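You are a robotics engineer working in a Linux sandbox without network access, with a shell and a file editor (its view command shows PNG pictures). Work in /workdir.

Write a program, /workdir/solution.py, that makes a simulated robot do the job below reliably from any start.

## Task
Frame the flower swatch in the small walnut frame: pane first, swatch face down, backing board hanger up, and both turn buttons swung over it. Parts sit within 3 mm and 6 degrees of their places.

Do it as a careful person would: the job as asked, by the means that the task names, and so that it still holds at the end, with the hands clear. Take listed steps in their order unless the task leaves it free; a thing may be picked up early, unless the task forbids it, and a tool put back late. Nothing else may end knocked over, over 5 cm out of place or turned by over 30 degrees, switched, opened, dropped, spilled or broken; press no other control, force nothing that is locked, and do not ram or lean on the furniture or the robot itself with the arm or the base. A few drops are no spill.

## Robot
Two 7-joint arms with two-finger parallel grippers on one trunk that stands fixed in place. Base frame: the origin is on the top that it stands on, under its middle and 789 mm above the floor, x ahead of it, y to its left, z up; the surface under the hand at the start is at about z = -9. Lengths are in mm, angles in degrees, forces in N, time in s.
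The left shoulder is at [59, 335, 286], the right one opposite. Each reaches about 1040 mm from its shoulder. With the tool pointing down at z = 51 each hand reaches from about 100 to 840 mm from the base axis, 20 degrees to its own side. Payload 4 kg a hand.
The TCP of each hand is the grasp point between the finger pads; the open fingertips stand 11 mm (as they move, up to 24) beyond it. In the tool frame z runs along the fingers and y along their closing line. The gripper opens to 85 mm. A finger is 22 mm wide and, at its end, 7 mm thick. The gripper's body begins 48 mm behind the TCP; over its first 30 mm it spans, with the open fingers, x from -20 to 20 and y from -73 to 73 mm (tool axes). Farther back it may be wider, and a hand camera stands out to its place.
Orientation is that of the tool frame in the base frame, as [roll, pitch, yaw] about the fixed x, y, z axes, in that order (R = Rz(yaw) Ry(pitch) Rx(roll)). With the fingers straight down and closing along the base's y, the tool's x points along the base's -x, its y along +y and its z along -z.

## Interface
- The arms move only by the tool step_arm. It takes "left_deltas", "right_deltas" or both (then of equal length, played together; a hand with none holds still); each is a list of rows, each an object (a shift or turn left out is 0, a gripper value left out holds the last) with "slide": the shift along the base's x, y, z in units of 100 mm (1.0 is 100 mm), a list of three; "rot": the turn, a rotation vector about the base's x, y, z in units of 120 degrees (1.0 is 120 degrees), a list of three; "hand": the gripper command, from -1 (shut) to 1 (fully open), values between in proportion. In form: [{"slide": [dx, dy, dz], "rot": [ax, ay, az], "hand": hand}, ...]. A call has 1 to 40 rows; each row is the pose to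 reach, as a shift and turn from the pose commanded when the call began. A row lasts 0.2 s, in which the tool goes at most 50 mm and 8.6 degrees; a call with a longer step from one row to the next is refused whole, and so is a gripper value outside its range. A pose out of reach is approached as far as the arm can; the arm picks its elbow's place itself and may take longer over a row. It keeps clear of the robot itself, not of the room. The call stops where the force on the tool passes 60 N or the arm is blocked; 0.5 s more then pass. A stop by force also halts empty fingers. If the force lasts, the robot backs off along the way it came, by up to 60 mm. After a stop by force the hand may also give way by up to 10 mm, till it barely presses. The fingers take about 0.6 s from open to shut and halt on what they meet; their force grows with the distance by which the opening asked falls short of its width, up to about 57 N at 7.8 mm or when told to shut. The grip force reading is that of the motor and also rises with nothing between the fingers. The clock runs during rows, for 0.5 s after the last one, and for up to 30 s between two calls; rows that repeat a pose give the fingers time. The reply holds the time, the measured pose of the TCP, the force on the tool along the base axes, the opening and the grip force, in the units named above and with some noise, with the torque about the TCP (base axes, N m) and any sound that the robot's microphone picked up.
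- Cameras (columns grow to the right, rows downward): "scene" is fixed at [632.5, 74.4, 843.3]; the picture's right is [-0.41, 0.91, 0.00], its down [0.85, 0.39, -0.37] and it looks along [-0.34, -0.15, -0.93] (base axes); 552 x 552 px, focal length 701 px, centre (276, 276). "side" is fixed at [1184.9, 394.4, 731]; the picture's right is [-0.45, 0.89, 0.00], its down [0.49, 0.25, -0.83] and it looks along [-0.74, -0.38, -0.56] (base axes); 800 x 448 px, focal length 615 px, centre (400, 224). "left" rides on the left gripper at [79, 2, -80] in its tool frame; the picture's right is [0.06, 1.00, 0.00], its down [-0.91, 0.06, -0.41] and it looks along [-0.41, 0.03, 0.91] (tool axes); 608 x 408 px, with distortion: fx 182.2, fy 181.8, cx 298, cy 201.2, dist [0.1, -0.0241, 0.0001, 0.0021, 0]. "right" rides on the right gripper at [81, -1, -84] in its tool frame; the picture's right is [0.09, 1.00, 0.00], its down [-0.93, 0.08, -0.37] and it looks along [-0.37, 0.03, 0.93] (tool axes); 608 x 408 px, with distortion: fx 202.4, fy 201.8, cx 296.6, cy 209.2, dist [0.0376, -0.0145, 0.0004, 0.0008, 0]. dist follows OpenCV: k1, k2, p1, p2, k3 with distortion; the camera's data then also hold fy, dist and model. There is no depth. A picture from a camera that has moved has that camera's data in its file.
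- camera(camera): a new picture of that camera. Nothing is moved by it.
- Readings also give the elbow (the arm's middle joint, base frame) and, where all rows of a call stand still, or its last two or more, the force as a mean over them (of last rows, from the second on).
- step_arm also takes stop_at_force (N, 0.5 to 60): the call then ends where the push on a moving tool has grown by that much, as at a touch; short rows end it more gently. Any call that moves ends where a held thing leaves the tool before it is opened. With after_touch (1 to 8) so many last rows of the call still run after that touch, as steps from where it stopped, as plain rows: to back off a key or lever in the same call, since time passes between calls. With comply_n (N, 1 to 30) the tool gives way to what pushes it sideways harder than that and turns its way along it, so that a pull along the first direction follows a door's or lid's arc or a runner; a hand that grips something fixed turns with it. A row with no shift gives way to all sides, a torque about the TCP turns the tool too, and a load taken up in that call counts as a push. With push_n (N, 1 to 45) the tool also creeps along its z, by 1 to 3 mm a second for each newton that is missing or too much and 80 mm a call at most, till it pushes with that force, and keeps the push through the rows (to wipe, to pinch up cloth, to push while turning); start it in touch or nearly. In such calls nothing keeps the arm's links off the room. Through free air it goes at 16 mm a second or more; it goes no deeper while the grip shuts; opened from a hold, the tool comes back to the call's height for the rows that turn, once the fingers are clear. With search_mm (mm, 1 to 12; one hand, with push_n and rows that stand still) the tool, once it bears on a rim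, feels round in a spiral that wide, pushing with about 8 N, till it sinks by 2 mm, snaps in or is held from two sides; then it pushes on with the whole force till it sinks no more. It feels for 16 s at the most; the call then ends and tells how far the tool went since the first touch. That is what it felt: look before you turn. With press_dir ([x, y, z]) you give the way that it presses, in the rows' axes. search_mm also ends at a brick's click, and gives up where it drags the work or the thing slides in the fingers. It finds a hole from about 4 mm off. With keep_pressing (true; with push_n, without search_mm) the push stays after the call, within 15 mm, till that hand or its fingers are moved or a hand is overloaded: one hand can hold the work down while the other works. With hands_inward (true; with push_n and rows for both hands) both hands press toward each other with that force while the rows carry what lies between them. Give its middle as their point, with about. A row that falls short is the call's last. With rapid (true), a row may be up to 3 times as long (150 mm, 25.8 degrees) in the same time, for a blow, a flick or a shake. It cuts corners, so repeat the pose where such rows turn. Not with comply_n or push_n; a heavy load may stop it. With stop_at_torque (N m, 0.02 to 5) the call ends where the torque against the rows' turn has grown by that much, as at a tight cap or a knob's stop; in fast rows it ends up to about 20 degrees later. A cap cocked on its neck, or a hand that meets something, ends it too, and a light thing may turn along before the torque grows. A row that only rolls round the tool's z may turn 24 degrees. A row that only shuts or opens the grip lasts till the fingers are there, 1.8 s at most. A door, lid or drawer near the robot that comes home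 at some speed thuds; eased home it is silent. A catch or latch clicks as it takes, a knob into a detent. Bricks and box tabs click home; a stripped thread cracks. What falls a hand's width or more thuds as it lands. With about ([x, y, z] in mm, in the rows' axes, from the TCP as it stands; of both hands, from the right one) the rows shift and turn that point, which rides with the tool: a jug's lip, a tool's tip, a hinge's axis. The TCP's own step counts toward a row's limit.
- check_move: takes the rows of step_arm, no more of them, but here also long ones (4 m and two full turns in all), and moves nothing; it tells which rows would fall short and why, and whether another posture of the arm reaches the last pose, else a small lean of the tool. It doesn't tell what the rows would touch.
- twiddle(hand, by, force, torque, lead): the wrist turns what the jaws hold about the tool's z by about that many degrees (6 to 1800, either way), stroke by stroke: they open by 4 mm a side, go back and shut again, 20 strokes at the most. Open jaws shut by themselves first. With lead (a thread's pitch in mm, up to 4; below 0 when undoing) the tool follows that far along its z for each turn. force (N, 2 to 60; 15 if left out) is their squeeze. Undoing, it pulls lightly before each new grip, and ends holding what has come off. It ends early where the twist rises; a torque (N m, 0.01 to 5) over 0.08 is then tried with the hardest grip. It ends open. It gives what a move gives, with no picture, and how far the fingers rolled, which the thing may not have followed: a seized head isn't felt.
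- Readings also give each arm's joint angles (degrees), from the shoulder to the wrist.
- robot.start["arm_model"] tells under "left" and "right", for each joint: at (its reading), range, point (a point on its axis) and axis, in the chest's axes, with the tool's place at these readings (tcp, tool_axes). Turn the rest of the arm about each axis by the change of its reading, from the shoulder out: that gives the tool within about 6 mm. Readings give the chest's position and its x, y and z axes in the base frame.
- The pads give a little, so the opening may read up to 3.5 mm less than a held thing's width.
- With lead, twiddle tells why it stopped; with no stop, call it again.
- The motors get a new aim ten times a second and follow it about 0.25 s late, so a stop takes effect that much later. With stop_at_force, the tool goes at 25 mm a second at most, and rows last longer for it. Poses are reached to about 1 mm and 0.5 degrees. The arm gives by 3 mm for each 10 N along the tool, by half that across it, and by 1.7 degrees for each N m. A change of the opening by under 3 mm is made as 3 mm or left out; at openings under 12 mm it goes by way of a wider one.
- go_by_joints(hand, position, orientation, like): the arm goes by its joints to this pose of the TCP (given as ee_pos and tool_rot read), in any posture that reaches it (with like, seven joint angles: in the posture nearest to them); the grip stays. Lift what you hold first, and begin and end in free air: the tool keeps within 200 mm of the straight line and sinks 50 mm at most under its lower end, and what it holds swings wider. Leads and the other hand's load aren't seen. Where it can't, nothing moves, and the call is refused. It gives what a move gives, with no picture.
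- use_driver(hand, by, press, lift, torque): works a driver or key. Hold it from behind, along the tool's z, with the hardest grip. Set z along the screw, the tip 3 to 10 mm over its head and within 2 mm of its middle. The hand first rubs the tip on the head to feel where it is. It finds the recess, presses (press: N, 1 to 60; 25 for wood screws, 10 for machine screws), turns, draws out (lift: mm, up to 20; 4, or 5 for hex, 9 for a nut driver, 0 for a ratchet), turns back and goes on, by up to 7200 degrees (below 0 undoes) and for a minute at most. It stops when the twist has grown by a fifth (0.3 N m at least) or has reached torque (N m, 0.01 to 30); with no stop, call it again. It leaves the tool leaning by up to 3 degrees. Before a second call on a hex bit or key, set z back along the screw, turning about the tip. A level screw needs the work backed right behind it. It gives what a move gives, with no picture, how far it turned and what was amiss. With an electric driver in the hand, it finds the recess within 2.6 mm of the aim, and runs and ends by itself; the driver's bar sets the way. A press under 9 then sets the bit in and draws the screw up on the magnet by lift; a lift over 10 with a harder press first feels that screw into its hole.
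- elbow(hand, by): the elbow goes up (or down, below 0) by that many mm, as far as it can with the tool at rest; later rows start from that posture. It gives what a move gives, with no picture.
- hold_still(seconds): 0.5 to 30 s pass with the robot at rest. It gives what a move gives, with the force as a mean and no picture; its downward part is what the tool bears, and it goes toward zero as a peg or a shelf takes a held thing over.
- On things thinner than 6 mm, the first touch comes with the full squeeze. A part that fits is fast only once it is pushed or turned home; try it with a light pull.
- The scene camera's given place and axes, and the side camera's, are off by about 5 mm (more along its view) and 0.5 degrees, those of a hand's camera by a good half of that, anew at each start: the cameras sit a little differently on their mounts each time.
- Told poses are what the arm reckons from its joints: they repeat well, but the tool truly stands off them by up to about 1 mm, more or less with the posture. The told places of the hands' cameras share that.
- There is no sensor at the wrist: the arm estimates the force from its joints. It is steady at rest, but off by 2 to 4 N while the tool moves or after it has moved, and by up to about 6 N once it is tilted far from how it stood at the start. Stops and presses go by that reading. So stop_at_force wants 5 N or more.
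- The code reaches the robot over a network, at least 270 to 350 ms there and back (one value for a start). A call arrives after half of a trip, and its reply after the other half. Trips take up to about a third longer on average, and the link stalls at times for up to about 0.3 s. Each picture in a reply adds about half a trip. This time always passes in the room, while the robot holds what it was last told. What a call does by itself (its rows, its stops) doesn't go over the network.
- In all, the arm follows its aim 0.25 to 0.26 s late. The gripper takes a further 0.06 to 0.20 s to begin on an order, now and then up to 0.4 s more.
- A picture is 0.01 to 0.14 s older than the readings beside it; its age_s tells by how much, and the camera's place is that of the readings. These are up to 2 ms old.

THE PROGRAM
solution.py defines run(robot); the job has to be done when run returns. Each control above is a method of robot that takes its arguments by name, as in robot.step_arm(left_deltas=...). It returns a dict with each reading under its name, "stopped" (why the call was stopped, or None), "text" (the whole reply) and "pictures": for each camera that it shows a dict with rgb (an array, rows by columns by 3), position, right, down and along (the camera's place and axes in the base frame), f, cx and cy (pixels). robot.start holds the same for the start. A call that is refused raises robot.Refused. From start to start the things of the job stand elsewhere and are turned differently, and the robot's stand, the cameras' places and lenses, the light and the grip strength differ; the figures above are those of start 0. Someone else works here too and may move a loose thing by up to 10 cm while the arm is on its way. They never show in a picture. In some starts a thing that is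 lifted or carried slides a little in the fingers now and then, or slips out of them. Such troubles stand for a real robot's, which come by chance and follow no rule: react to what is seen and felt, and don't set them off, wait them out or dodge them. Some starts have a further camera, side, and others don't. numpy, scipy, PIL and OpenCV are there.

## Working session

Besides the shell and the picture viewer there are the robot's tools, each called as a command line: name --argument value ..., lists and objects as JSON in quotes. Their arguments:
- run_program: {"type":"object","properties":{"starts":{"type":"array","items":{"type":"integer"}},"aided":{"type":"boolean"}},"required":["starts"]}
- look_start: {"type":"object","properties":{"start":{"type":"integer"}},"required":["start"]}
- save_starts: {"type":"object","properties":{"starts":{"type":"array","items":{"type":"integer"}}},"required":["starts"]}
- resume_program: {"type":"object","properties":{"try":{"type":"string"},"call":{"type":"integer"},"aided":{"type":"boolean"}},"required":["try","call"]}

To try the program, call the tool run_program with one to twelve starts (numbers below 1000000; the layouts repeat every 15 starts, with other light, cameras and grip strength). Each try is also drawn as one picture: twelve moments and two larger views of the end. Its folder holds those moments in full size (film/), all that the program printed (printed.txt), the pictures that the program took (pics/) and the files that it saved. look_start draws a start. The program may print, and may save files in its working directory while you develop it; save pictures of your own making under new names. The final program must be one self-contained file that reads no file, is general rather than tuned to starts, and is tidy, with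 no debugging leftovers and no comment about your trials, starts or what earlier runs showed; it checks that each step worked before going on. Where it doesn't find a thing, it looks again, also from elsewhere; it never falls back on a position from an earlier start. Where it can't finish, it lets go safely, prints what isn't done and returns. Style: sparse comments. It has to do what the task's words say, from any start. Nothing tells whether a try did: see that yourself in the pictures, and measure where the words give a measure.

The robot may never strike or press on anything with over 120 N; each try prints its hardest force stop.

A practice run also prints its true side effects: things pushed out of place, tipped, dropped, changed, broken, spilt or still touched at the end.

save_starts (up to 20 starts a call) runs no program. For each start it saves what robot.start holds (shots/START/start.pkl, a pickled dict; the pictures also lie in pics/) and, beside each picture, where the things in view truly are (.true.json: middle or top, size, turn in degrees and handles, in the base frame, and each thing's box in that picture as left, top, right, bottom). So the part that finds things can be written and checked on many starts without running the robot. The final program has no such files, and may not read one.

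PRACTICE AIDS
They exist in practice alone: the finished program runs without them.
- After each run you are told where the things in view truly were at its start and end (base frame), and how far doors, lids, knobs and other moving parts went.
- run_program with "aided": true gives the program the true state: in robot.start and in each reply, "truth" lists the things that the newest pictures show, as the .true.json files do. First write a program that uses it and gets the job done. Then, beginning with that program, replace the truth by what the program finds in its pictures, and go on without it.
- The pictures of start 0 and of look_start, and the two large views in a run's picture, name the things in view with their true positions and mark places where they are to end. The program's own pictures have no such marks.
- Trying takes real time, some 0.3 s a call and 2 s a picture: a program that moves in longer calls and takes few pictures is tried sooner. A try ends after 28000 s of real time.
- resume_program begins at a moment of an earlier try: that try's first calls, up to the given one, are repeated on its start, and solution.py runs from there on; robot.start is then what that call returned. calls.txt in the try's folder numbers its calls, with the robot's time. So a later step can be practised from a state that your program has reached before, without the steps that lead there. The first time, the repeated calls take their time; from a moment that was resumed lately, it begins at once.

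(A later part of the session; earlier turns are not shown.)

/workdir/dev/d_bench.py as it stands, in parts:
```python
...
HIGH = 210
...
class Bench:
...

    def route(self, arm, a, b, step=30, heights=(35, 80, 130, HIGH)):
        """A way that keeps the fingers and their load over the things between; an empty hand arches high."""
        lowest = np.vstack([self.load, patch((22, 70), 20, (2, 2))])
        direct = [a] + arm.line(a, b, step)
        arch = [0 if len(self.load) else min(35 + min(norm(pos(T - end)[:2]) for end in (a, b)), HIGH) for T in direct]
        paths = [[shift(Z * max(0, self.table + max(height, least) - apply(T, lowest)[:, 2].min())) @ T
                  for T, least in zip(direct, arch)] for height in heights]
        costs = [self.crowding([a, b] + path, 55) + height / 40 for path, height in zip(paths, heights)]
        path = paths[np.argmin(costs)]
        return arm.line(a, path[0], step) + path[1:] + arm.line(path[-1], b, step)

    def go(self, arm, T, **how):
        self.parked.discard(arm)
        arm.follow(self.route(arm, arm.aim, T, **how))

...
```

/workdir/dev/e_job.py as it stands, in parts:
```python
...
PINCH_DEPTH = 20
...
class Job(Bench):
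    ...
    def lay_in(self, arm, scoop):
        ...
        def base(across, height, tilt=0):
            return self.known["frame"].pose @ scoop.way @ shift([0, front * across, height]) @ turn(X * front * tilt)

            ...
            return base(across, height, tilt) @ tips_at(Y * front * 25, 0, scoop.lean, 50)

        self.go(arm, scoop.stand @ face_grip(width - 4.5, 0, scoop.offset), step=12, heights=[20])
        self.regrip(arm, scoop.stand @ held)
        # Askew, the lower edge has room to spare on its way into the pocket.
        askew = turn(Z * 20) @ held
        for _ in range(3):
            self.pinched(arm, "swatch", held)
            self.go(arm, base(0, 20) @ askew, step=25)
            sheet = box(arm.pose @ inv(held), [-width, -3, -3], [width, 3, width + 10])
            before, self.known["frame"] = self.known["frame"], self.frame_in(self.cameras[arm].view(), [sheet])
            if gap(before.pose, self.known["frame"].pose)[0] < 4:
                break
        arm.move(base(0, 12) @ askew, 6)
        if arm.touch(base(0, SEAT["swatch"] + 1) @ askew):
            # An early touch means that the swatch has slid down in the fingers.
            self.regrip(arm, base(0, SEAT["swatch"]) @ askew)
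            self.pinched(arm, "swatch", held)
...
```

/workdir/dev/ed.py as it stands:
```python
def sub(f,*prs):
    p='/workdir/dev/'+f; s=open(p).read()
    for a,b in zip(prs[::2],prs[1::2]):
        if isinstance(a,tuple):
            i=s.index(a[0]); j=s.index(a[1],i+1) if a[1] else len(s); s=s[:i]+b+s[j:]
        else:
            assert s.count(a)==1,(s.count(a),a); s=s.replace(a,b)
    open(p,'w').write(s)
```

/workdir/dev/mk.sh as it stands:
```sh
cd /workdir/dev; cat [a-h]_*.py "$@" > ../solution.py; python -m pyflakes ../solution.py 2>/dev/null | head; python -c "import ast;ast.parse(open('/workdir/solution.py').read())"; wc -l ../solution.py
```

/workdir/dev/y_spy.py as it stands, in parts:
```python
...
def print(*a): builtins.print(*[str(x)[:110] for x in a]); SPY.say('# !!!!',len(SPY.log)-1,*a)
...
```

resume_program --try "039_start413644" --call 135 --aided true

```text
start 413644: the program crashed; ended at 309 s after 2 calls; force stops 0; side effects: sf swatch is still touched; picture: runs/043_start413644/film.png
truly, at the start (base frame, mm): small walnut frame middle [357.0, -182.0, 3.0], turned 18.0 degrees; acrylic pane middle [378.0, -309.0, 15.0], turned 103.0 degrees; flower swatch middle [213.0, -303.0, 15.0], turned 88.0 degrees; backing board middle [378.0, -226.0, 18.0], turned 85.0 degrees; right turn button middle [401.0, -157.0, 14.0], turned to 0.0 degrees (shut 90.0, open 0.0); left turn button middle [312.0, -206.0, 14.0], turned to 0.0 degrees (shut 90.0, open 0.0); small canvas middle [262.0, 22.0, 5.0], turned 14.0 degrees; teal dotted cotton middle [263.0, 23.0, -3.0], its own corners [[162.0, -143.0, -3.0], [425.0, -80.0, -3.0], [363.0, 184.0, -3.0], [100.0, 121.0, -3.0]], 100% lying open; ribbed rest middle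 [297.0, -305.0, 5.0], turned -2.0 degrees; sponge middle [342.0, 242.0, 13.0]
truly, at the end (base frame, mm): small walnut frame middle [359.0, -134.0, 3.0], turned 13.0 degrees; acrylic pane middle [359.0, -135.0, 1.0], turned -167.0 degrees; flower swatch middle [355.0, -177.0, 37.0], turned 37.0 degrees; backing board middle [91.0, -193.0, 3.0], turned 130.0 degrees; left turn button middle [312.0, -154.0, 14.0], turned to 0.0 degrees (shut 90.0, open 0.0); ribbed rest middle [331.0, -224.0, 5.0], turned 13.0 degrees; right turn button middle [406.0, -113.0, 14.0], turned to 0.0 degrees (shut 90.0, open 0.0); small canvas middle [262.0, 22.0, 5.0], turned 14.0 degrees; teal dotted cotton middle [263.0, 23.0, -3.0], its own corners [[162.0, -143.0, -3.0], [423.0, -76.0, -3.0], [363.0, 184.0, -3.0], [100.0, 121.0, -3.0]], 100% lying open; sponge middle [342.0, 242.0, 13.0]
truly, parts that move: right turn button turns from 90 (shut) to 0 (open) degrees: 0 at the start, 0 to 0 on the way, 0 at the end; left turn button turns from 90 (shut) to 0 (open) degrees: 0 at the start, 0 to 0 on the way, 0 at the end
308.1 [356.8, -180.9, 83.4] [179.9, 0.2, 37.5] [0.4, 2.0, 2.6] 2.9
   flower swatch [355.0, -177.0, 37.0] 37.0 81 [11.0, 63.0]
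   ribbed rest [331.0, -224.0, 5.0] 13.0 0 [-3.0, 14.0]
None None None None None
   flower swatch [355.0, -177.0, 37.0] 37.0 81 [11.0, 63.0]
   ribbed rest [331.0, -224.0, 5.0] 13.0 0 [-3.0, 14.0]
Traceback (most recent call last):
  File "solution.py", line 11, in run
    raise SystemError("probe only")
SystemError: probe only
```

```bash
cd /workdir/dev && cp final_v3.py ../solution.py
```

```text
(no output)
```

```bash
cd /workdir/runs && cat */trace.txt | grep -E '^# [0-9]+ in_hand' | python -c "
import sys,re,collections
c=collections.defaultdict(list)
for l in sys.stdin:
    m=re.search(r'in_hand:(\w+).*tilt([\d.]+)/(\d+)',l)
    if m: c[m[1]].append(int(m[3]))
for k,v in c.items(): print(k,len(v),sorted(v)[-15:])
"; cat */trace.txt | grep -E '^# !!!!' | sed -E 's/^# !!!! [0-9-]+ //' | cut -c1-70 | sort | uniq -c | sort -rn | head -20; echo; cat 034*/printed.txt 035*/printed.txt 036*/printed.txt 039*/printed.txt | cut -c1-80| sort | uniq -c | sort -rn; cat */trace.txt | grep -E '^# [0-9]+ pinched:swatch' | python -c "
import sys,re
v=[]
for l in sys.stdin:
    m=re.search(r'\[(.*)\]',l)
    if m: v.append([float(x) for x in m[1].split()])
import numpy as np
v=np.array(v); print(len(v), np.histogram(v[:,2],bins=[-40,-24,-21,-18,-15,-12,-9,-6,-3,0,3,50]))
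"
```

```text
board 478 [3, 3, 3, 3, 4, 4, 4, 4, 4, 4, 4, 4, 5, 6, 8]
pane 298 [3, 3, 3, 4, 4, 5, 5, 5, 7, 7, 8, 9, 11, 13, 13]
swatch 58 [1, 2, 2, 2, 5, 7, 175, 175, 178, 179, 179, 179, 179, 179, 180]
     97 The swatch is framed.
     65 Trying again: the swatch was not found
     59 Trying again: a pose was out of reach
     54 Trying again: neither hand can swing a button
     46 Trying again: neither hand can get under the swatch
     31 Trying again: neither hand can take the board
     30 Trying again: dropped lay_in
     29 Trying again: the fingers did not close on the board
     23 Trying again: the swatch is not between the fingers
     20 Trying again: the swatch lies face up in the frame
     18 Trying again: dropped drop_in:pane
     16 Trying again: the board is not between the fingers
     14 Trying again: neither hand can take the pane
     14 Not done: seating the swatch, seating the board, swinging both buttons
     10 Trying again: the fingers met something on the way down
      9 Trying again: the fingers were stopped on the way down
      9 Trying again: the fingers did not close on the pane
      9 Trying again: neither hand can nudge the swatch
      8 Trying again: the swatch does not sit in the hand as it was taken
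      8 Trying again: dropped drop_in:board

     46 The swatch is framed.
      3 Trying again: the frame is no longer in sight
      2 Trying again: the swatch is not between the fingers
      2 Trying again: a pose was out of reach
      1 Trying again: the pane could not be lined up with the pocket
      1 Trying again: the board is no longer where it was
      1 Trying again: stopped in row 6 (right hand): the held thing left the tool; the c
      1 Trying again: stopped in row 6 (left hand): the held thing left the tool; the co
      1 Trying again: stopped in row 5 (right hand): the held thing left the tool; the c
      1 Trying again: stopped in row 4 (left hand): the held thing left the tool; the co
      1 Trying again: stopped in row 2 (left hand): the held thing left the tool; the co
      1 Trying again: stopped in row 19 (left hand): the held thing left the tool; the c
      1 Trying again: stopped in row 14 (right hand): the held thing left the tool; the 
      1 Trying again: stopped in row 12 (right hand): the held thing left the tool; the 
      1 Trying again: stopped in row 12 (left hand): the held thing left the tool; the c
      1 Trying again: stopped in row 11 (left hand): the held thing left the tool; the c
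220 (array([ 1,  4, 68, 23,  6,  7, 52, 58,  1,  0,  0]), array([-40, -24, -21, -18, -15, -12,  -9,  -6,  -3,   0,   3,  50]))
```

```bash
cd /workdir/dev && grep -n "^BUTTON\|^HANGER\|^TALLEST" c_vision.py && python - <<'EOF'
from ed import sub
sub('d_bench.py', 'heights=(35, 80, 130, HIGH)):', 'heights=(43, 80, 130, HIGH)):')
sub('e_job.py', '''            self.go(arm, base(0, 20) @ askew, step=25)
''', '''            # The way is high enough for a swatch that slides down to the fingertips.
            self.go(arm, base(0, 20) @ askew, step=25, heights=(35 + PINCH_DEPTH, 90, 130, HIGH))
''')
EOF
sh mk.sh && cp ../solution.py final_v4.py && diff final_v3.py final_v4.py
```

```text
86:HANGER = np.array([28, 12, 10.6])
87:BUTTON = np.array([[-4, -4, 0], [21, 4, 12]])
253:TALLEST, SPAN = 175, 1.35
1631 ../solution.py
760c760
<     def route(self, arm, a, b, step=30, heights=(35, 80, 130, HIGH)):
---
>     def route(self, arm, a, b, step=30, heights=(43, 80, 130, HIGH)):
1420c1420,1421
<             self.go(arm, base(0, 20) @ askew, step=25)
---
>             # The way is high enough for a swatch that slides down to the fingertips.
>             self.go(arm, base(0, 20) @ askew, step=25, heights=(35 + PINCH_DEPTH, 90, 130, HIGH))
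```

run_program --starts '[418192,419708,421224,422740,424256,425772,427288,428804,430320,431836,433352,434868]'

```text
start 418192: the program ran to its end; ended at 421 s after 213 calls; force stops 0; side effects: none; picture: runs/044_start418192/film.png
truly, at the start (base frame, mm): small walnut frame middle [424.0, 17.0, 3.0], turned -105.0 degrees; acrylic pane middle [602.0, 111.0, 12.0], turned -28.0 degrees; flower swatch middle [525.0, -36.0, 13.0], turned 153.0 degrees; backing board middle [554.0, 125.0, 18.0], turned 139.0 degrees; right turn button middle [420.0, -36.0, 14.0], turned to 0.0 degrees (shut 90.0, open 0.0); left turn button middle [428.0, 70.0, 14.0], turned to 0.0 degrees (shut 90.0, open 0.0); ribbed rest middle [562.0, 37.0, 4.0], turned 63.0 degrees; small canvas middle [251.0, 196.0, 5.0], turned 61.0 degrees; teal dotted cotton middle [251.0, 197.0, -3.0], its own corners [[304.0, 10.0, -3.0], [436.0, 245.0, -3.0], [201.0, 380.0, -3.0], [68.0, 144.0, -3.0]], 100% lying open
truly, at the end (base frame, mm): small walnut frame middle [428.0, 15.0, 3.0], turned -105.0 degrees; acrylic pane middle [428.0, 15.0, 1.0], turned -105.0 degrees; flower swatch middle [428.0, 15.0, 4.0], turned 75.0 degrees; backing board middle [428.0, 15.0, 12.0], turned 75.0 degrees; small canvas middle [251.0, 196.0, 5.0], turned 61.0 degrees; teal dotted cotton middle [251.0, 197.0, -3.0], its own corners [[304.0, 10.0, -3.0], [436.0, 245.0, -3.0], [201.0, 380.0, -3.0], [68.0, 144.0, -3.0]], 100% lying open; left turn button middle [438.0, 55.0, 14.0], turned to 89.6 degrees (shut 90.0, open 0.0); sponge middle [116.0, 447.0, 13.0]; ribbed rest middle [562.0, 36.0, 4.0], turned 63.0 degrees
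truly, parts that move: right turn button turns from 90 (shut) to 0 (open) degrees: 0 at the start, 0 to 90 on the way, 89.8 at the end; left turn button turns from 90 (shut) to 0 (open) degrees: 0 at the start, 0 to 89.6 on the way, 89.6 at the end
The swatch is framed.

start 419708: the program ran to its end; ended at 415 s after 220 calls; force stops 0; side effects: none; picture: runs/044_start419708/film.png
truly, at the start (base frame, mm): small walnut frame middle [365.0, 25.0, 6.0], turned 36.0 degrees; acrylic pane middle [561.0, -2.0, 18.0], turned -58.0 degrees; flower swatch middle [416.0, -90.0, 18.0], turned 122.0 degrees; backing board middle [295.0, 14.0, 19.0], turned -92.0 degrees; pen pot middle [280.0, -212.0, 48.0], turned 171.0 degrees; ribbed rest middle [486.0, -46.0, 8.0], turned 32.0 degrees; right turn button middle [402.0, 64.0, 17.0], turned to 0.0 degrees (shut 90.0, open 0.0); left turn button middle [329.0, -14.0, 17.0], turned to 0.0 degrees (shut 90.0, open 0.0); small canvas middle [246.0, 189.0, 8.0], turned 42.0 degrees; teal dotted cotton middle [246.0, 190.0, 0.0], its own corners [[236.0, -4.0, 0.0], [437.0, 178.0, 0.0], [256.0, 380.0, 0.0], [56.0, 199.0, 0.0]], 100% lying open
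truly, at the end (base frame, mm): small walnut frame middle [364.0, 24.0, 6.0], turned 37.0 degrees; acrylic pane middle [364.0, 25.0, 4.0], turned -143.0 degrees; flower swatch middle [363.0, 24.0, 7.0], turned -143.0 degrees; backing board middle [364.0, 25.0, 15.0], turned -143.0 degrees; small canvas middle [246.0, 189.0, 8.0], turned 42.0 degrees; teal dotted cotton middle [246.0, 190.0, 0.0], its own corners [[236.0, -4.0, 0.0], [437.0, 178.0, 0.0], [256.0, 380.0, 0.0], [56.0, 199.0, 0.0]], 100% lying open; pen pot middle [280.0, -212.0, 48.0], turned 171.0 degrees; right turn button middle [398.0, 49.0, 17.0], turned to 89.9 degrees (shut 90.0, open 0.0); sponge middle [144.0, 429.0, 15.0]; left turn button middle [330.0, -1.0, 17.0], turned to 89.1 degrees (shut 90.0, open 0.0)
truly, parts that move: right turn button turns from 90 (shut) to 0 (open) degrees: 0 at the start, 0 to 89.9 on the way, 89.9 at the end; left turn button turns from 90 (shut) to 0 (open) degrees: 0 at the start, 0 to 89.1 on the way, 89.1 at the end
The swatch is framed.

start 421224: the program ran to its end; ended at 440 s after 212 calls; force stops 0; side effects: none; picture: runs/044_start421224/film.png
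truly, at the start (base frame, mm): small walnut frame middle [250.0, -216.0, 1.0], turned 10.0 degrees; acrylic pane middle [459.0, -295.0, 12.0], turned -67.0 degrees; flower swatch middle [284.0, -325.0, 12.0], turned 100.0 degrees; backing board middle [199.0, -377.0, 1.0], turned -96.0 degrees; glue bottle middle [439.0, -120.0, 82.0], turned 114.0 degrees; small canvas middle [277.0, 17.0, 3.0], turned 14.0 degrees; teal dotted cotton middle [277.0, 17.0, -6.0], its own corners [[177.0, -149.0, -6.0], [440.0, -84.0, -6.0], [376.0, 180.0, -6.0], [114.0, 114.0, -5.0]], 100% lying open; right turn button middle [302.0, -196.0, 13.0], turned to 0.0 degrees (shut 90.0, open 0.0); left turn button middle [198.0, -235.0, 13.0], turned to 0.0 degrees (shut 90.0, open 0.0); ribbed rest middle [373.0, -309.0, 2.0], turned 10.0 degrees; sponge middle [305.0, 234.0, 10.0]
truly, at the end (base frame, mm): small walnut frame middle [250.0, -216.0, 1.0], turned 9.0 degrees; acrylic pane middle [251.0, -216.0, -1.0], turned 9.0 degrees; flower swatch middle [250.0, -217.0, 2.0], turned 9.0 degrees; backing board middle [251.0, -216.0, 11.0], turned -171.0 degrees; sponge middle [305.0, 234.0, 10.0]
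truly, parts that move: right turn button turns from 90 (shut) to 0 (open) degrees: 0 at the start, 0 to 92.1 on the way, 92 at the end; left turn button turns from 90 (shut) to 0 (open) degrees: 0 at the start, 0 to 89.1 on the way, 89.1 at the end
The swatch is framed.

start 422740: the program ran to its end; ended at 564 s after 278 calls; force stops 0; side effects: none; picture: runs/044_start422740/film.png
truly, at the start (base frame, mm): small walnut frame middle [341.0, -26.0, 5.0], turned 33.0 degrees; acrylic pane middle [466.0, -104.0, 15.0], turned 118.0 degrees; flower swatch middle [308.0, -184.0, 15.0], turned 117.0 degrees; backing board middle [431.0, -151.0, 22.0], turned 47.0 degrees; right turn button middle [382.0, 13.0, 17.0], turned to 0.0 degrees (shut 90.0, open 0.0); left turn button middle [301.0, -65.0, 17.0], turned to 0.0 degrees (shut 90.0, open 0.0); ribbed rest middle [386.0, -144.0, 6.0], turned 27.0 degrees
truly, at the end (base frame, mm): small walnut frame middle [345.0, -29.0, 5.0], turned 35.0 degrees; acrylic pane middle [345.0, -30.0, 4.0], turned -145.0 degrees; flower swatch middle [345.0, -30.0, 6.0], turned 35.0 degrees; backing board middle [345.0, -30.0, 15.0], turned 35.0 degrees; small canvas middle [189.0, 156.0, 6.0], turned 35.0 degrees; teal dotted cotton middle [189.0, 157.0, -1.0], its own corners [[154.0, -34.0, -1.0], [377.0, 120.0, -1.0], [225.0, 344.0, -1.0], [2.0, 191.0, -1.0]], 100% lying open; sponge middle [127.0, 440.0, 15.0]; ribbed rest middle [376.0, -150.0, 6.0], turned 27.0 degrees; right turn button middle [381.0, -4.0, 17.0], turned to 89.3 degrees (shut 90.0, open 0.0)
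truly, parts that move: right turn button turns from 90 (shut) to 0 (open) degrees: 0 at the start, 0 to 89.3 on the way, 89.3 at the end; left turn button turns from 90 (shut) to 0 (open) degrees: 0 at the start, 0 to 88.4 on the way, 88.4 at the end
Trying again: stopped in row 8 (left hand): the held thing left the tool; the commanded pose is now the measured one
The swatch is framed.

start 424256: the program ran to its end; ended at 451 s after 221 calls; force stops 0; side effects: none; picture: runs/044_start424256/film.png
truly, at the start (base frame, mm): small walnut frame middle [389.0, 51.0, 5.0], turned 53.0 degrees; acrylic pane middle [503.0, -55.0, 17.0], turned -57.0 degrees; flower swatch middle [361.0, -154.0, 17.0], turned 126.0 degrees; backing board middle [407.0, 19.0, 18.0], turned -104.0 degrees; right turn button middle [411.0, 97.0, 16.0], turned to 0.0 degrees (shut 90.0, open 0.0); left turn button middle [367.0, 5.0, 16.0], turned to 0.0 degrees (shut 90.0, open 0.0); ribbed rest middle [430.0, -103.0, 7.0], turned 36.0 degrees; small canvas middle [229.0, 187.0, 8.0], turned 40.0 degrees; teal dotted cotton middle [229.0, 187.0, -1.0], its own corners [[211.0, -6.0, -1.0], [420.0, 166.0, -1.0], [249.0, 377.0, -1.0], [40.0, 205.0, 0.0]], 100% lying open; pen pot middle [229.0, -254.0, 48.0], turned -73.0 degrees
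truly, at the end (base frame, mm): small walnut frame middle [386.0, 51.0, 5.0], turned 55.0 degrees; acrylic pane middle [386.0, 52.0, 4.0], turned 55.0 degrees; flower swatch middle [386.0, 51.0, 6.0], turned -124.0 degrees; backing board middle [386.0, 51.0, 14.0], turned -125.0 degrees; pen pot middle [229.0, -254.0, 48.0], turned -73.0 degrees; right turn button middle [409.0, 84.0, 16.0], turned to 88.5 degrees (shut 90.0, open 0.0); small canvas middle [229.0, 187.0, 8.0], turned 40.0 degrees; teal dotted cotton middle [229.0, 187.0, -1.0], its own corners [[211.0, -6.0, -1.0], [420.0, 166.0, -1.0], [249.0, 377.0, -1.0], [40.0, 205.0, 0.0]], 100% lying open; sponge middle [171.0, 467.0, 15.0]; left turn button middle [364.0, 18.0, 16.0], turned to 88.8 degrees (shut 90.0, open 0.0)
truly, parts that move: right turn button turns from 90 (shut) to 0 (open) degrees: 0 at the start, 0 to 88.6 on the way, 88.5 at the end; left turn button turns from 90 (shut) to 0 (open) degrees: 0 at the start, 0 to 88.9 on the way, 88.8 at the end
The swatch is framed.

start 425772: the program ran to its end; ended at 466 s after 218 calls; force stops 0; side effects: none; picture: runs/044_start425772/film.png
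truly, at the start (base frame, mm): small walnut frame middle [357.0, -200.0, -3.0], turned 12.0 degrees; acrylic pane middle [420.0, -307.0, 8.0], turned -88.0 degrees; flower swatch middle [231.0, -334.0, 9.0], turned 98.0 degrees; backing board middle [294.0, -170.0, 11.0], turned 93.0 degrees; right turn button middle [407.0, -180.0, 8.0], turned to 0.0 degrees (shut 90.0, open 0.0); small canvas middle [260.0, 18.0, -1.0], turned 14.0 degrees; teal dotted cotton middle [260.0, 19.0, -10.0], its own corners [[158.0, -146.0, -10.0], [421.0, -84.0, -10.0], [361.0, 180.0, -10.0], [97.0, 118.0, -9.0]], 100% lying open; left turn button middle [307.0, -221.0, 8.0], turned to 0.0 degrees (shut 90.0, open 0.0)
truly, at the end (base frame, mm): small walnut frame middle [358.0, -200.0, -3.0], turned 14.0 degrees; acrylic pane middle [359.0, -200.0, -5.0], turned 14.0 degrees; flower swatch middle [359.0, -200.0, -2.0], turned -166.0 degrees; backing board middle [359.0, -200.0, 6.0], turned 15.0 degrees; sponge middle [298.0, 302.0, 6.0]; ribbed rest middle [324.0, -322.0, -1.0], turned 8.0 degrees
truly, parts that move: right turn button turns from 90 (shut) to 0 (open) degrees: 0 at the start, 0 to 88.7 on the way, 88.7 at the end; left turn button turns from 90 (shut) to 0 (open) degrees: 0 at the start, 0 to 89.2 on the way, 89.2 at the end
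The swatch is framed.

start 427288: the program ran to its end; ended at 495 s after 244 calls; force stops 0; side effects: none; picture: runs/044_start427288/film.png
truly, at the start (base frame, mm): small walnut frame middle [308.0, -204.0, 5.0], turned -22.0 degrees; acrylic pane middle [362.0, -340.0, 15.0], turned -111.0 degrees; flower swatch middle [189.0, -321.0, 15.0], turned 84.0 degrees; backing board middle [312.0, -285.0, 20.0], turned -38.0 degrees; small canvas middle [283.0, 20.0, 6.0], turned 6.0 degrees; teal dotted cotton middle [284.0, 20.0, -1.0], its own corners [[161.0, -130.0, -1.0], [430.0, -103.0, -1.0], [405.0, 167.0, -1.0], [136.0, 140.0, -1.0]], 100% lying open; right turn button middle [357.0, -213.0, 15.0], turned to 0.0 degrees (shut 90.0, open 0.0); left turn button middle [258.0, -194.0, 15.0], turned to 0.0 degrees (shut 90.0, open 0.0); sponge middle [392.0, 222.0, 15.0]; ribbed rest middle [276.0, -331.0, 6.0], turned -6.0 degrees
truly, at the end (base frame, mm): small walnut frame middle [310.0, -206.0, 5.0], turned -20.0 degrees; acrylic pane middle [310.0, -206.0, 3.0], turned -19.0 degrees; flower swatch middle [310.0, -206.0, 5.0], turned -19.0 degrees; backing board middle [310.0, -206.0, 13.0], turned -19.0 degrees; sponge middle [392.0, 222.0, 15.0]; ribbed rest middle [270.0, -330.0, 6.0], turned -6.0 degrees; right turn button middle [347.0, -219.0, 15.0], turned to 88.7 degrees (shut 90.0, open 0.0); small canvas middle [283.0, 20.0, 6.0], turned 6.0 degrees
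truly, parts that move: right turn button turns from 90 (shut) to 0 (open) degrees: 0 at the start, 0 to 88.7 on the way, 88.7 at the end; left turn button turns from 90 (shut) to 0 (open) degrees: 0 at the start, 0 to 89.2 on the way, 89.2 at the end
The swatch is framed.

start 428804: the program ran to its end; ended at 634 s after 290 calls; force stops 0; side effects: none; picture: runs/044_start428804/film.png
truly, at the start (base frame, mm): small walnut frame middle [204.0, -288.0, 0.0], turned -18.0 degrees; acrylic pane middle [362.0, -455.0, 9.0], turned 104.0 degrees; flower swatch middle [172.0, -457.0, 10.0], turned 92.0 degrees; backing board middle [234.0, -207.0, 14.0], turned 27.0 degrees; pen pot middle [431.0, -66.0, 42.0], turned 136.0 degrees; sponge middle [404.0, 142.0, 9.0]; ribbed rest middle [266.0, -453.0, 1.0], turned 2.0 degrees; glue bottle middle [406.0, -299.0, 80.0], turned 126.0 degrees; teal dotted cotton middle [294.0, -104.0, -7.0], its own corners [[155.0, -241.0, -7.0], [426.0, -242.0, -7.0], [429.0, 29.0, -7.0], [159.0, 31.0, -7.0]], 100% lying open; small canvas middle [250.0, -67.0, 1.0], turned -1.0 degrees
truly, at the end (base frame, mm): small walnut frame middle [232.0, -282.0, 0.0], turned -11.0 degrees; acrylic pane middle [233.0, -282.0, -2.0], turned -11.0 degrees; flower swatch middle [232.0, -282.0, 0.0], turned 170.0 degrees; backing board middle [232.0, -282.0, 8.0], turned -10.0 degrees; sponge middle [404.0, 142.0, 9.0]; ribbed rest middle [262.0, -454.0, 1.0], turned 2.0 degrees
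truly, parts that move: right turn button turns from 90 (shut) to 0 (open) degrees: 0 at the start, 0 to 89.1 on the way, 89.1 at the end; left turn button turns from 90 (shut) to 0 (open) degrees: 0 at the start, 0 to 86.5 on the way, 86.5 at the end
Trying again: the board is no longer where it was
The swatch is framed.

start 430320: the program ran to its end; ended at 436 s after 211 calls; force stops 0; side effects: none; picture: runs/044_start430320/film.png
truly, at the start (base frame, mm): small walnut frame middle [413.0, 30.0, -2.0], turned -134.0 degrees; acrylic pane middle [581.0, -33.0, 7.0], turned -33.0 degrees; flower swatch middle [440.0, -157.0, 8.0], turned 131.0 degrees; backing board middle [582.0, -38.0, 15.0], turned 75.0 degrees; left turn button middle [443.0, 75.0, 9.0], turned to 0.0 degrees (shut 90.0, open 0.0); small canvas middle [277.0, 166.0, 0.0], turned 48.0 degrees; teal dotted cotton middle [277.0, 167.0, -9.0], its own corners [[287.0, -27.0, -9.0], [469.0, 173.0, -9.0], [269.0, 357.0, -9.0], [87.0, 157.0, -8.0]], 100% lying open; pen pot middle [277.0, -240.0, 40.0], turned 163.0 degrees; right turn button middle [384.0, -15.0, 9.0], turned to 0.0 degrees (shut 90.0, open 0.0); ribbed rest middle [508.0, -98.0, -1.0], turned 41.0 degrees; sponge middle [188.0, 390.0, 7.0]
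truly, at the end (base frame, mm): small walnut frame middle [413.0, 35.0, -2.0], turned -134.0 degrees; acrylic pane middle [414.0, 36.0, -4.0], turned 47.0 degrees; flower swatch middle [414.0, 37.0, -2.0], turned -134.0 degrees; backing board middle [414.0, 36.0, 7.0], turned 47.0 degrees; pen pot middle [277.0, -240.0, 40.0], turned 163.0 degrees; small canvas middle [277.0, 166.0, 0.0], turned 48.0 degrees; teal dotted cotton middle [277.0, 167.0, -9.0], its own corners [[287.0, -27.0, -9.0], [469.0, 173.0, -9.0], [269.0, 357.0, -9.0], [87.0, 157.0, -8.0]], 100% lying open; sponge middle [188.0, 390.0, 7.0]; left turn button middle [443.0, 66.0, 9.0], turned to 89.9 degrees (shut 90.0, open 0.0); right turn button middle [384.0, 5.0, 9.0], turned to 89.6 degrees (shut 90.0, open 0.0)
truly, parts that move: left turn button turns from 90 (shut) to 0 (open) degrees: 0 at the start, 0 to 89.9 on the way, 89.9 at the end; right turn button turns from 90 (shut) to 0 (open) degrees: 0 at the start, 0 to 89.6 on the way, 89.6 at the end
The swatch is framed.

start 431836: the program ran to its end; ended at 372 s after 191 calls; force stops 0; side effects: none; picture: runs/044_start431836/film.png
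truly, at the start (base frame, mm): small walnut frame middle [399.0, -21.0, 1.0], turned -127.0 degrees; acrylic pane middle [553.0, -7.0, 11.0], turned -25.0 degrees; flower swatch middle [456.0, -144.0, 12.0], turned 146.0 degrees; backing board middle [346.0, 70.0, 2.0], turned 46.0 degrees; pen pot middle [285.0, -263.0, 44.0], turned -125.0 degrees; left turn button middle [423.0, 28.0, 13.0], turned to 0.0 degrees (shut 90.0, open 0.0); ribbed rest middle [502.0, -76.0, 2.0], turned 56.0 degrees; right turn button middle [375.0, -70.0, 13.0], turned to 0.0 degrees (shut 90.0, open 0.0); small canvas middle [259.0, 178.0, 3.0], turned 52.0 degrees; teal dotted cotton middle [259.0, 179.0, -5.0], its own corners [[283.0, -14.0, -5.0], [449.0, 199.0, -5.0], [237.0, 368.0, -5.0], [70.0, 155.0, -5.0]], 100% lying open
truly, at the end (base frame, mm): small walnut frame middle [400.0, -20.0, 1.0], turned -125.0 degrees; acrylic pane middle [399.0, -19.0, 0.0], turned 55.0 degrees; flower swatch middle [400.0, -19.0, 2.0], turned -124.0 degrees; backing board middle [400.0, -19.0, 11.0], turned 56.0 degrees; pen pot middle [285.0, -263.0, 44.0], turned -125.0 degrees; small canvas middle [259.0, 178.0, 3.0], turned 52.0 degrees; teal dotted cotton middle [259.0, 179.0, -5.0], its own corners [[283.0, -14.0, -5.0], [449.0, 199.0, -5.0], [237.0, 368.0, -5.0], [70.0, 155.0, -5.0]], 100% lying open; left turn button middle [424.0, 16.0, 13.0], turned to 88.7 degrees (shut 90.0, open 0.0); sponge middle [130.0, 443.0, 11.0]
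truly, parts that move: left turn button turns from 90 (shut) to 0 (open) degrees: 0 at the start, 0 to 88.7 on the way, 88.7 at the end; right turn button turns from 90 (shut) to 0 (open) degrees: 0 at the start, 0 to 88.8 on the way, 88.5 at the end
The swatch is framed.

start 433352: the program ran to its end; ended at 437 s after 213 calls; force stops 0; side effects: none; picture: runs/044_start433352/film.png
truly, at the start (base frame, mm): small walnut frame middle [385.0, -15.0, 7.0], turned 39.0 degrees; acrylic pane middle [494.0, -95.0, 18.0], turned -48.0 degrees; flower swatch middle [341.0, -183.0, 19.0], turned 120.0 degrees; backing board middle [358.0, -21.0, 22.0], turned -19.0 degrees; right turn button middle [421.0, 27.0, 19.0], turned to 0.0 degrees (shut 90.0, open 0.0); ribbed rest middle [419.0, -137.0, 9.0], turned 30.0 degrees; left turn button middle [350.0, -57.0, 19.0], turned to 0.0 degrees (shut 90.0, open 0.0); small canvas middle [202.0, 159.0, 8.0], turned 34.0 degrees; teal dotted cotton middle [203.0, 160.0, 0.0], its own corners [[165.0, -31.0, 0.0], [390.0, 120.0, 0.0], [240.0, 346.0, 0.0], [15.0, 195.0, 1.0]], 100% lying open
truly, at the end (base frame, mm): small walnut frame middle [386.0, -14.0, 7.0], turned 39.0 degrees; acrylic pane middle [386.0, -13.0, 5.0], turned 39.0 degrees; flower swatch middle [386.0, -14.0, 8.0], turned 40.0 degrees; backing board middle [386.0, -14.0, 16.0], turned 40.0 degrees; sponge middle [196.0, 437.0, 16.0]; small canvas middle [202.0, 159.0, 8.0], turned 34.0 degrees; teal dotted cotton middle [203.0, 160.0, 0.0], its own corners [[165.0, -31.0, 0.0], [390.0, 120.0, 0.0], [240.0, 346.0, 0.0], [15.0, 195.0, 1.0]], 100% lying open; right turn button middle [420.0, 13.0, 19.0], turned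 to 90.9 degrees (shut 90.0, open 0.0); ribbed rest middle [420.0, -137.0, 9.0], turned 30.0 degrees
truly, parts that move: right turn button turns from 90 (shut) to 0 (open) degrees: 0 at the start, 0 to 90.9 on the way, 90.9 at the end; left turn button turns from 90 (shut) to 0 (open) degrees: 0 at the start, 0 to 89.4 on the way, 89.3 at the end
The swatch is framed.

start 434868: the program ran to its end; ended at 440 s after 217 calls; force stops 0; side effects: none; picture: runs/044_start434868/film.png
truly, at the start (base frame, mm): small walnut frame middle [286.0, -50.0, 5.0], turned 63.0 degrees; acrylic pane middle [530.0, -29.0, 14.0], turned 127.0 degrees; flower swatch middle [377.0, -141.0, 15.0], turned 127.0 degrees; backing board middle [492.0, 18.0, 16.0], turned 37.0 degrees; right turn button middle [301.0, 4.0, 17.0], turned to 0.0 degrees (shut 90.0, open 0.0); ribbed rest middle [452.0, -84.0, 6.0], turned 37.0 degrees; pen pot middle [230.0, -287.0, 47.0], turned -75.0 degrees; small canvas middle [215.0, 177.0, 6.0], turned 46.0 degrees; teal dotted cotton middle [215.0, 178.0, -2.0], its own corners [[218.0, -16.0, -2.0], [406.0, 178.0, -2.0], [212.0, 368.0, -2.0], [24.0, 174.0, -1.0]], 100% lying open; left turn button middle [271.0, -103.0, 17.0], turned to 0.0 degrees (shut 90.0, open 0.0)
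truly, at the end (base frame, mm): small walnut frame middle [287.0, -51.0, 5.0], turned 65.0 degrees; acrylic pane middle [286.0, -52.0, 3.0], turned -116.0 degrees; flower swatch middle [287.0, -52.0, 6.0], turned 65.0 degrees; backing board middle [287.0, -52.0, 14.0], turned 65.0 degrees; pen pot middle [230.0, -287.0, 47.0], turned -75.0 degrees; small canvas middle [215.0, 177.0, 6.0], turned 46.0 degrees; teal dotted cotton middle [215.0, 178.0, -2.0], its own corners [[218.0, -16.0, -2.0], [406.0, 178.0, -2.0], [212.0, 368.0, -2.0], [24.0, 174.0, -1.0]], 100% lying open; sponge middle [125.0, 438.0, 14.0]
truly, parts that move: right turn button turns from 90 (shut) to 0 (open) degrees: 0 at the start, 0 to 89 on the way, 89 at the end; left turn button turns from 90 (shut) to 0 (open) degrees: 0 at the start, 0 to 88.9 on the way, 88.9 at the end
The swatch is framed.
```

```bash
cd /workdir/dev && python strip.py '044_*'
```

```text
(no output)
```

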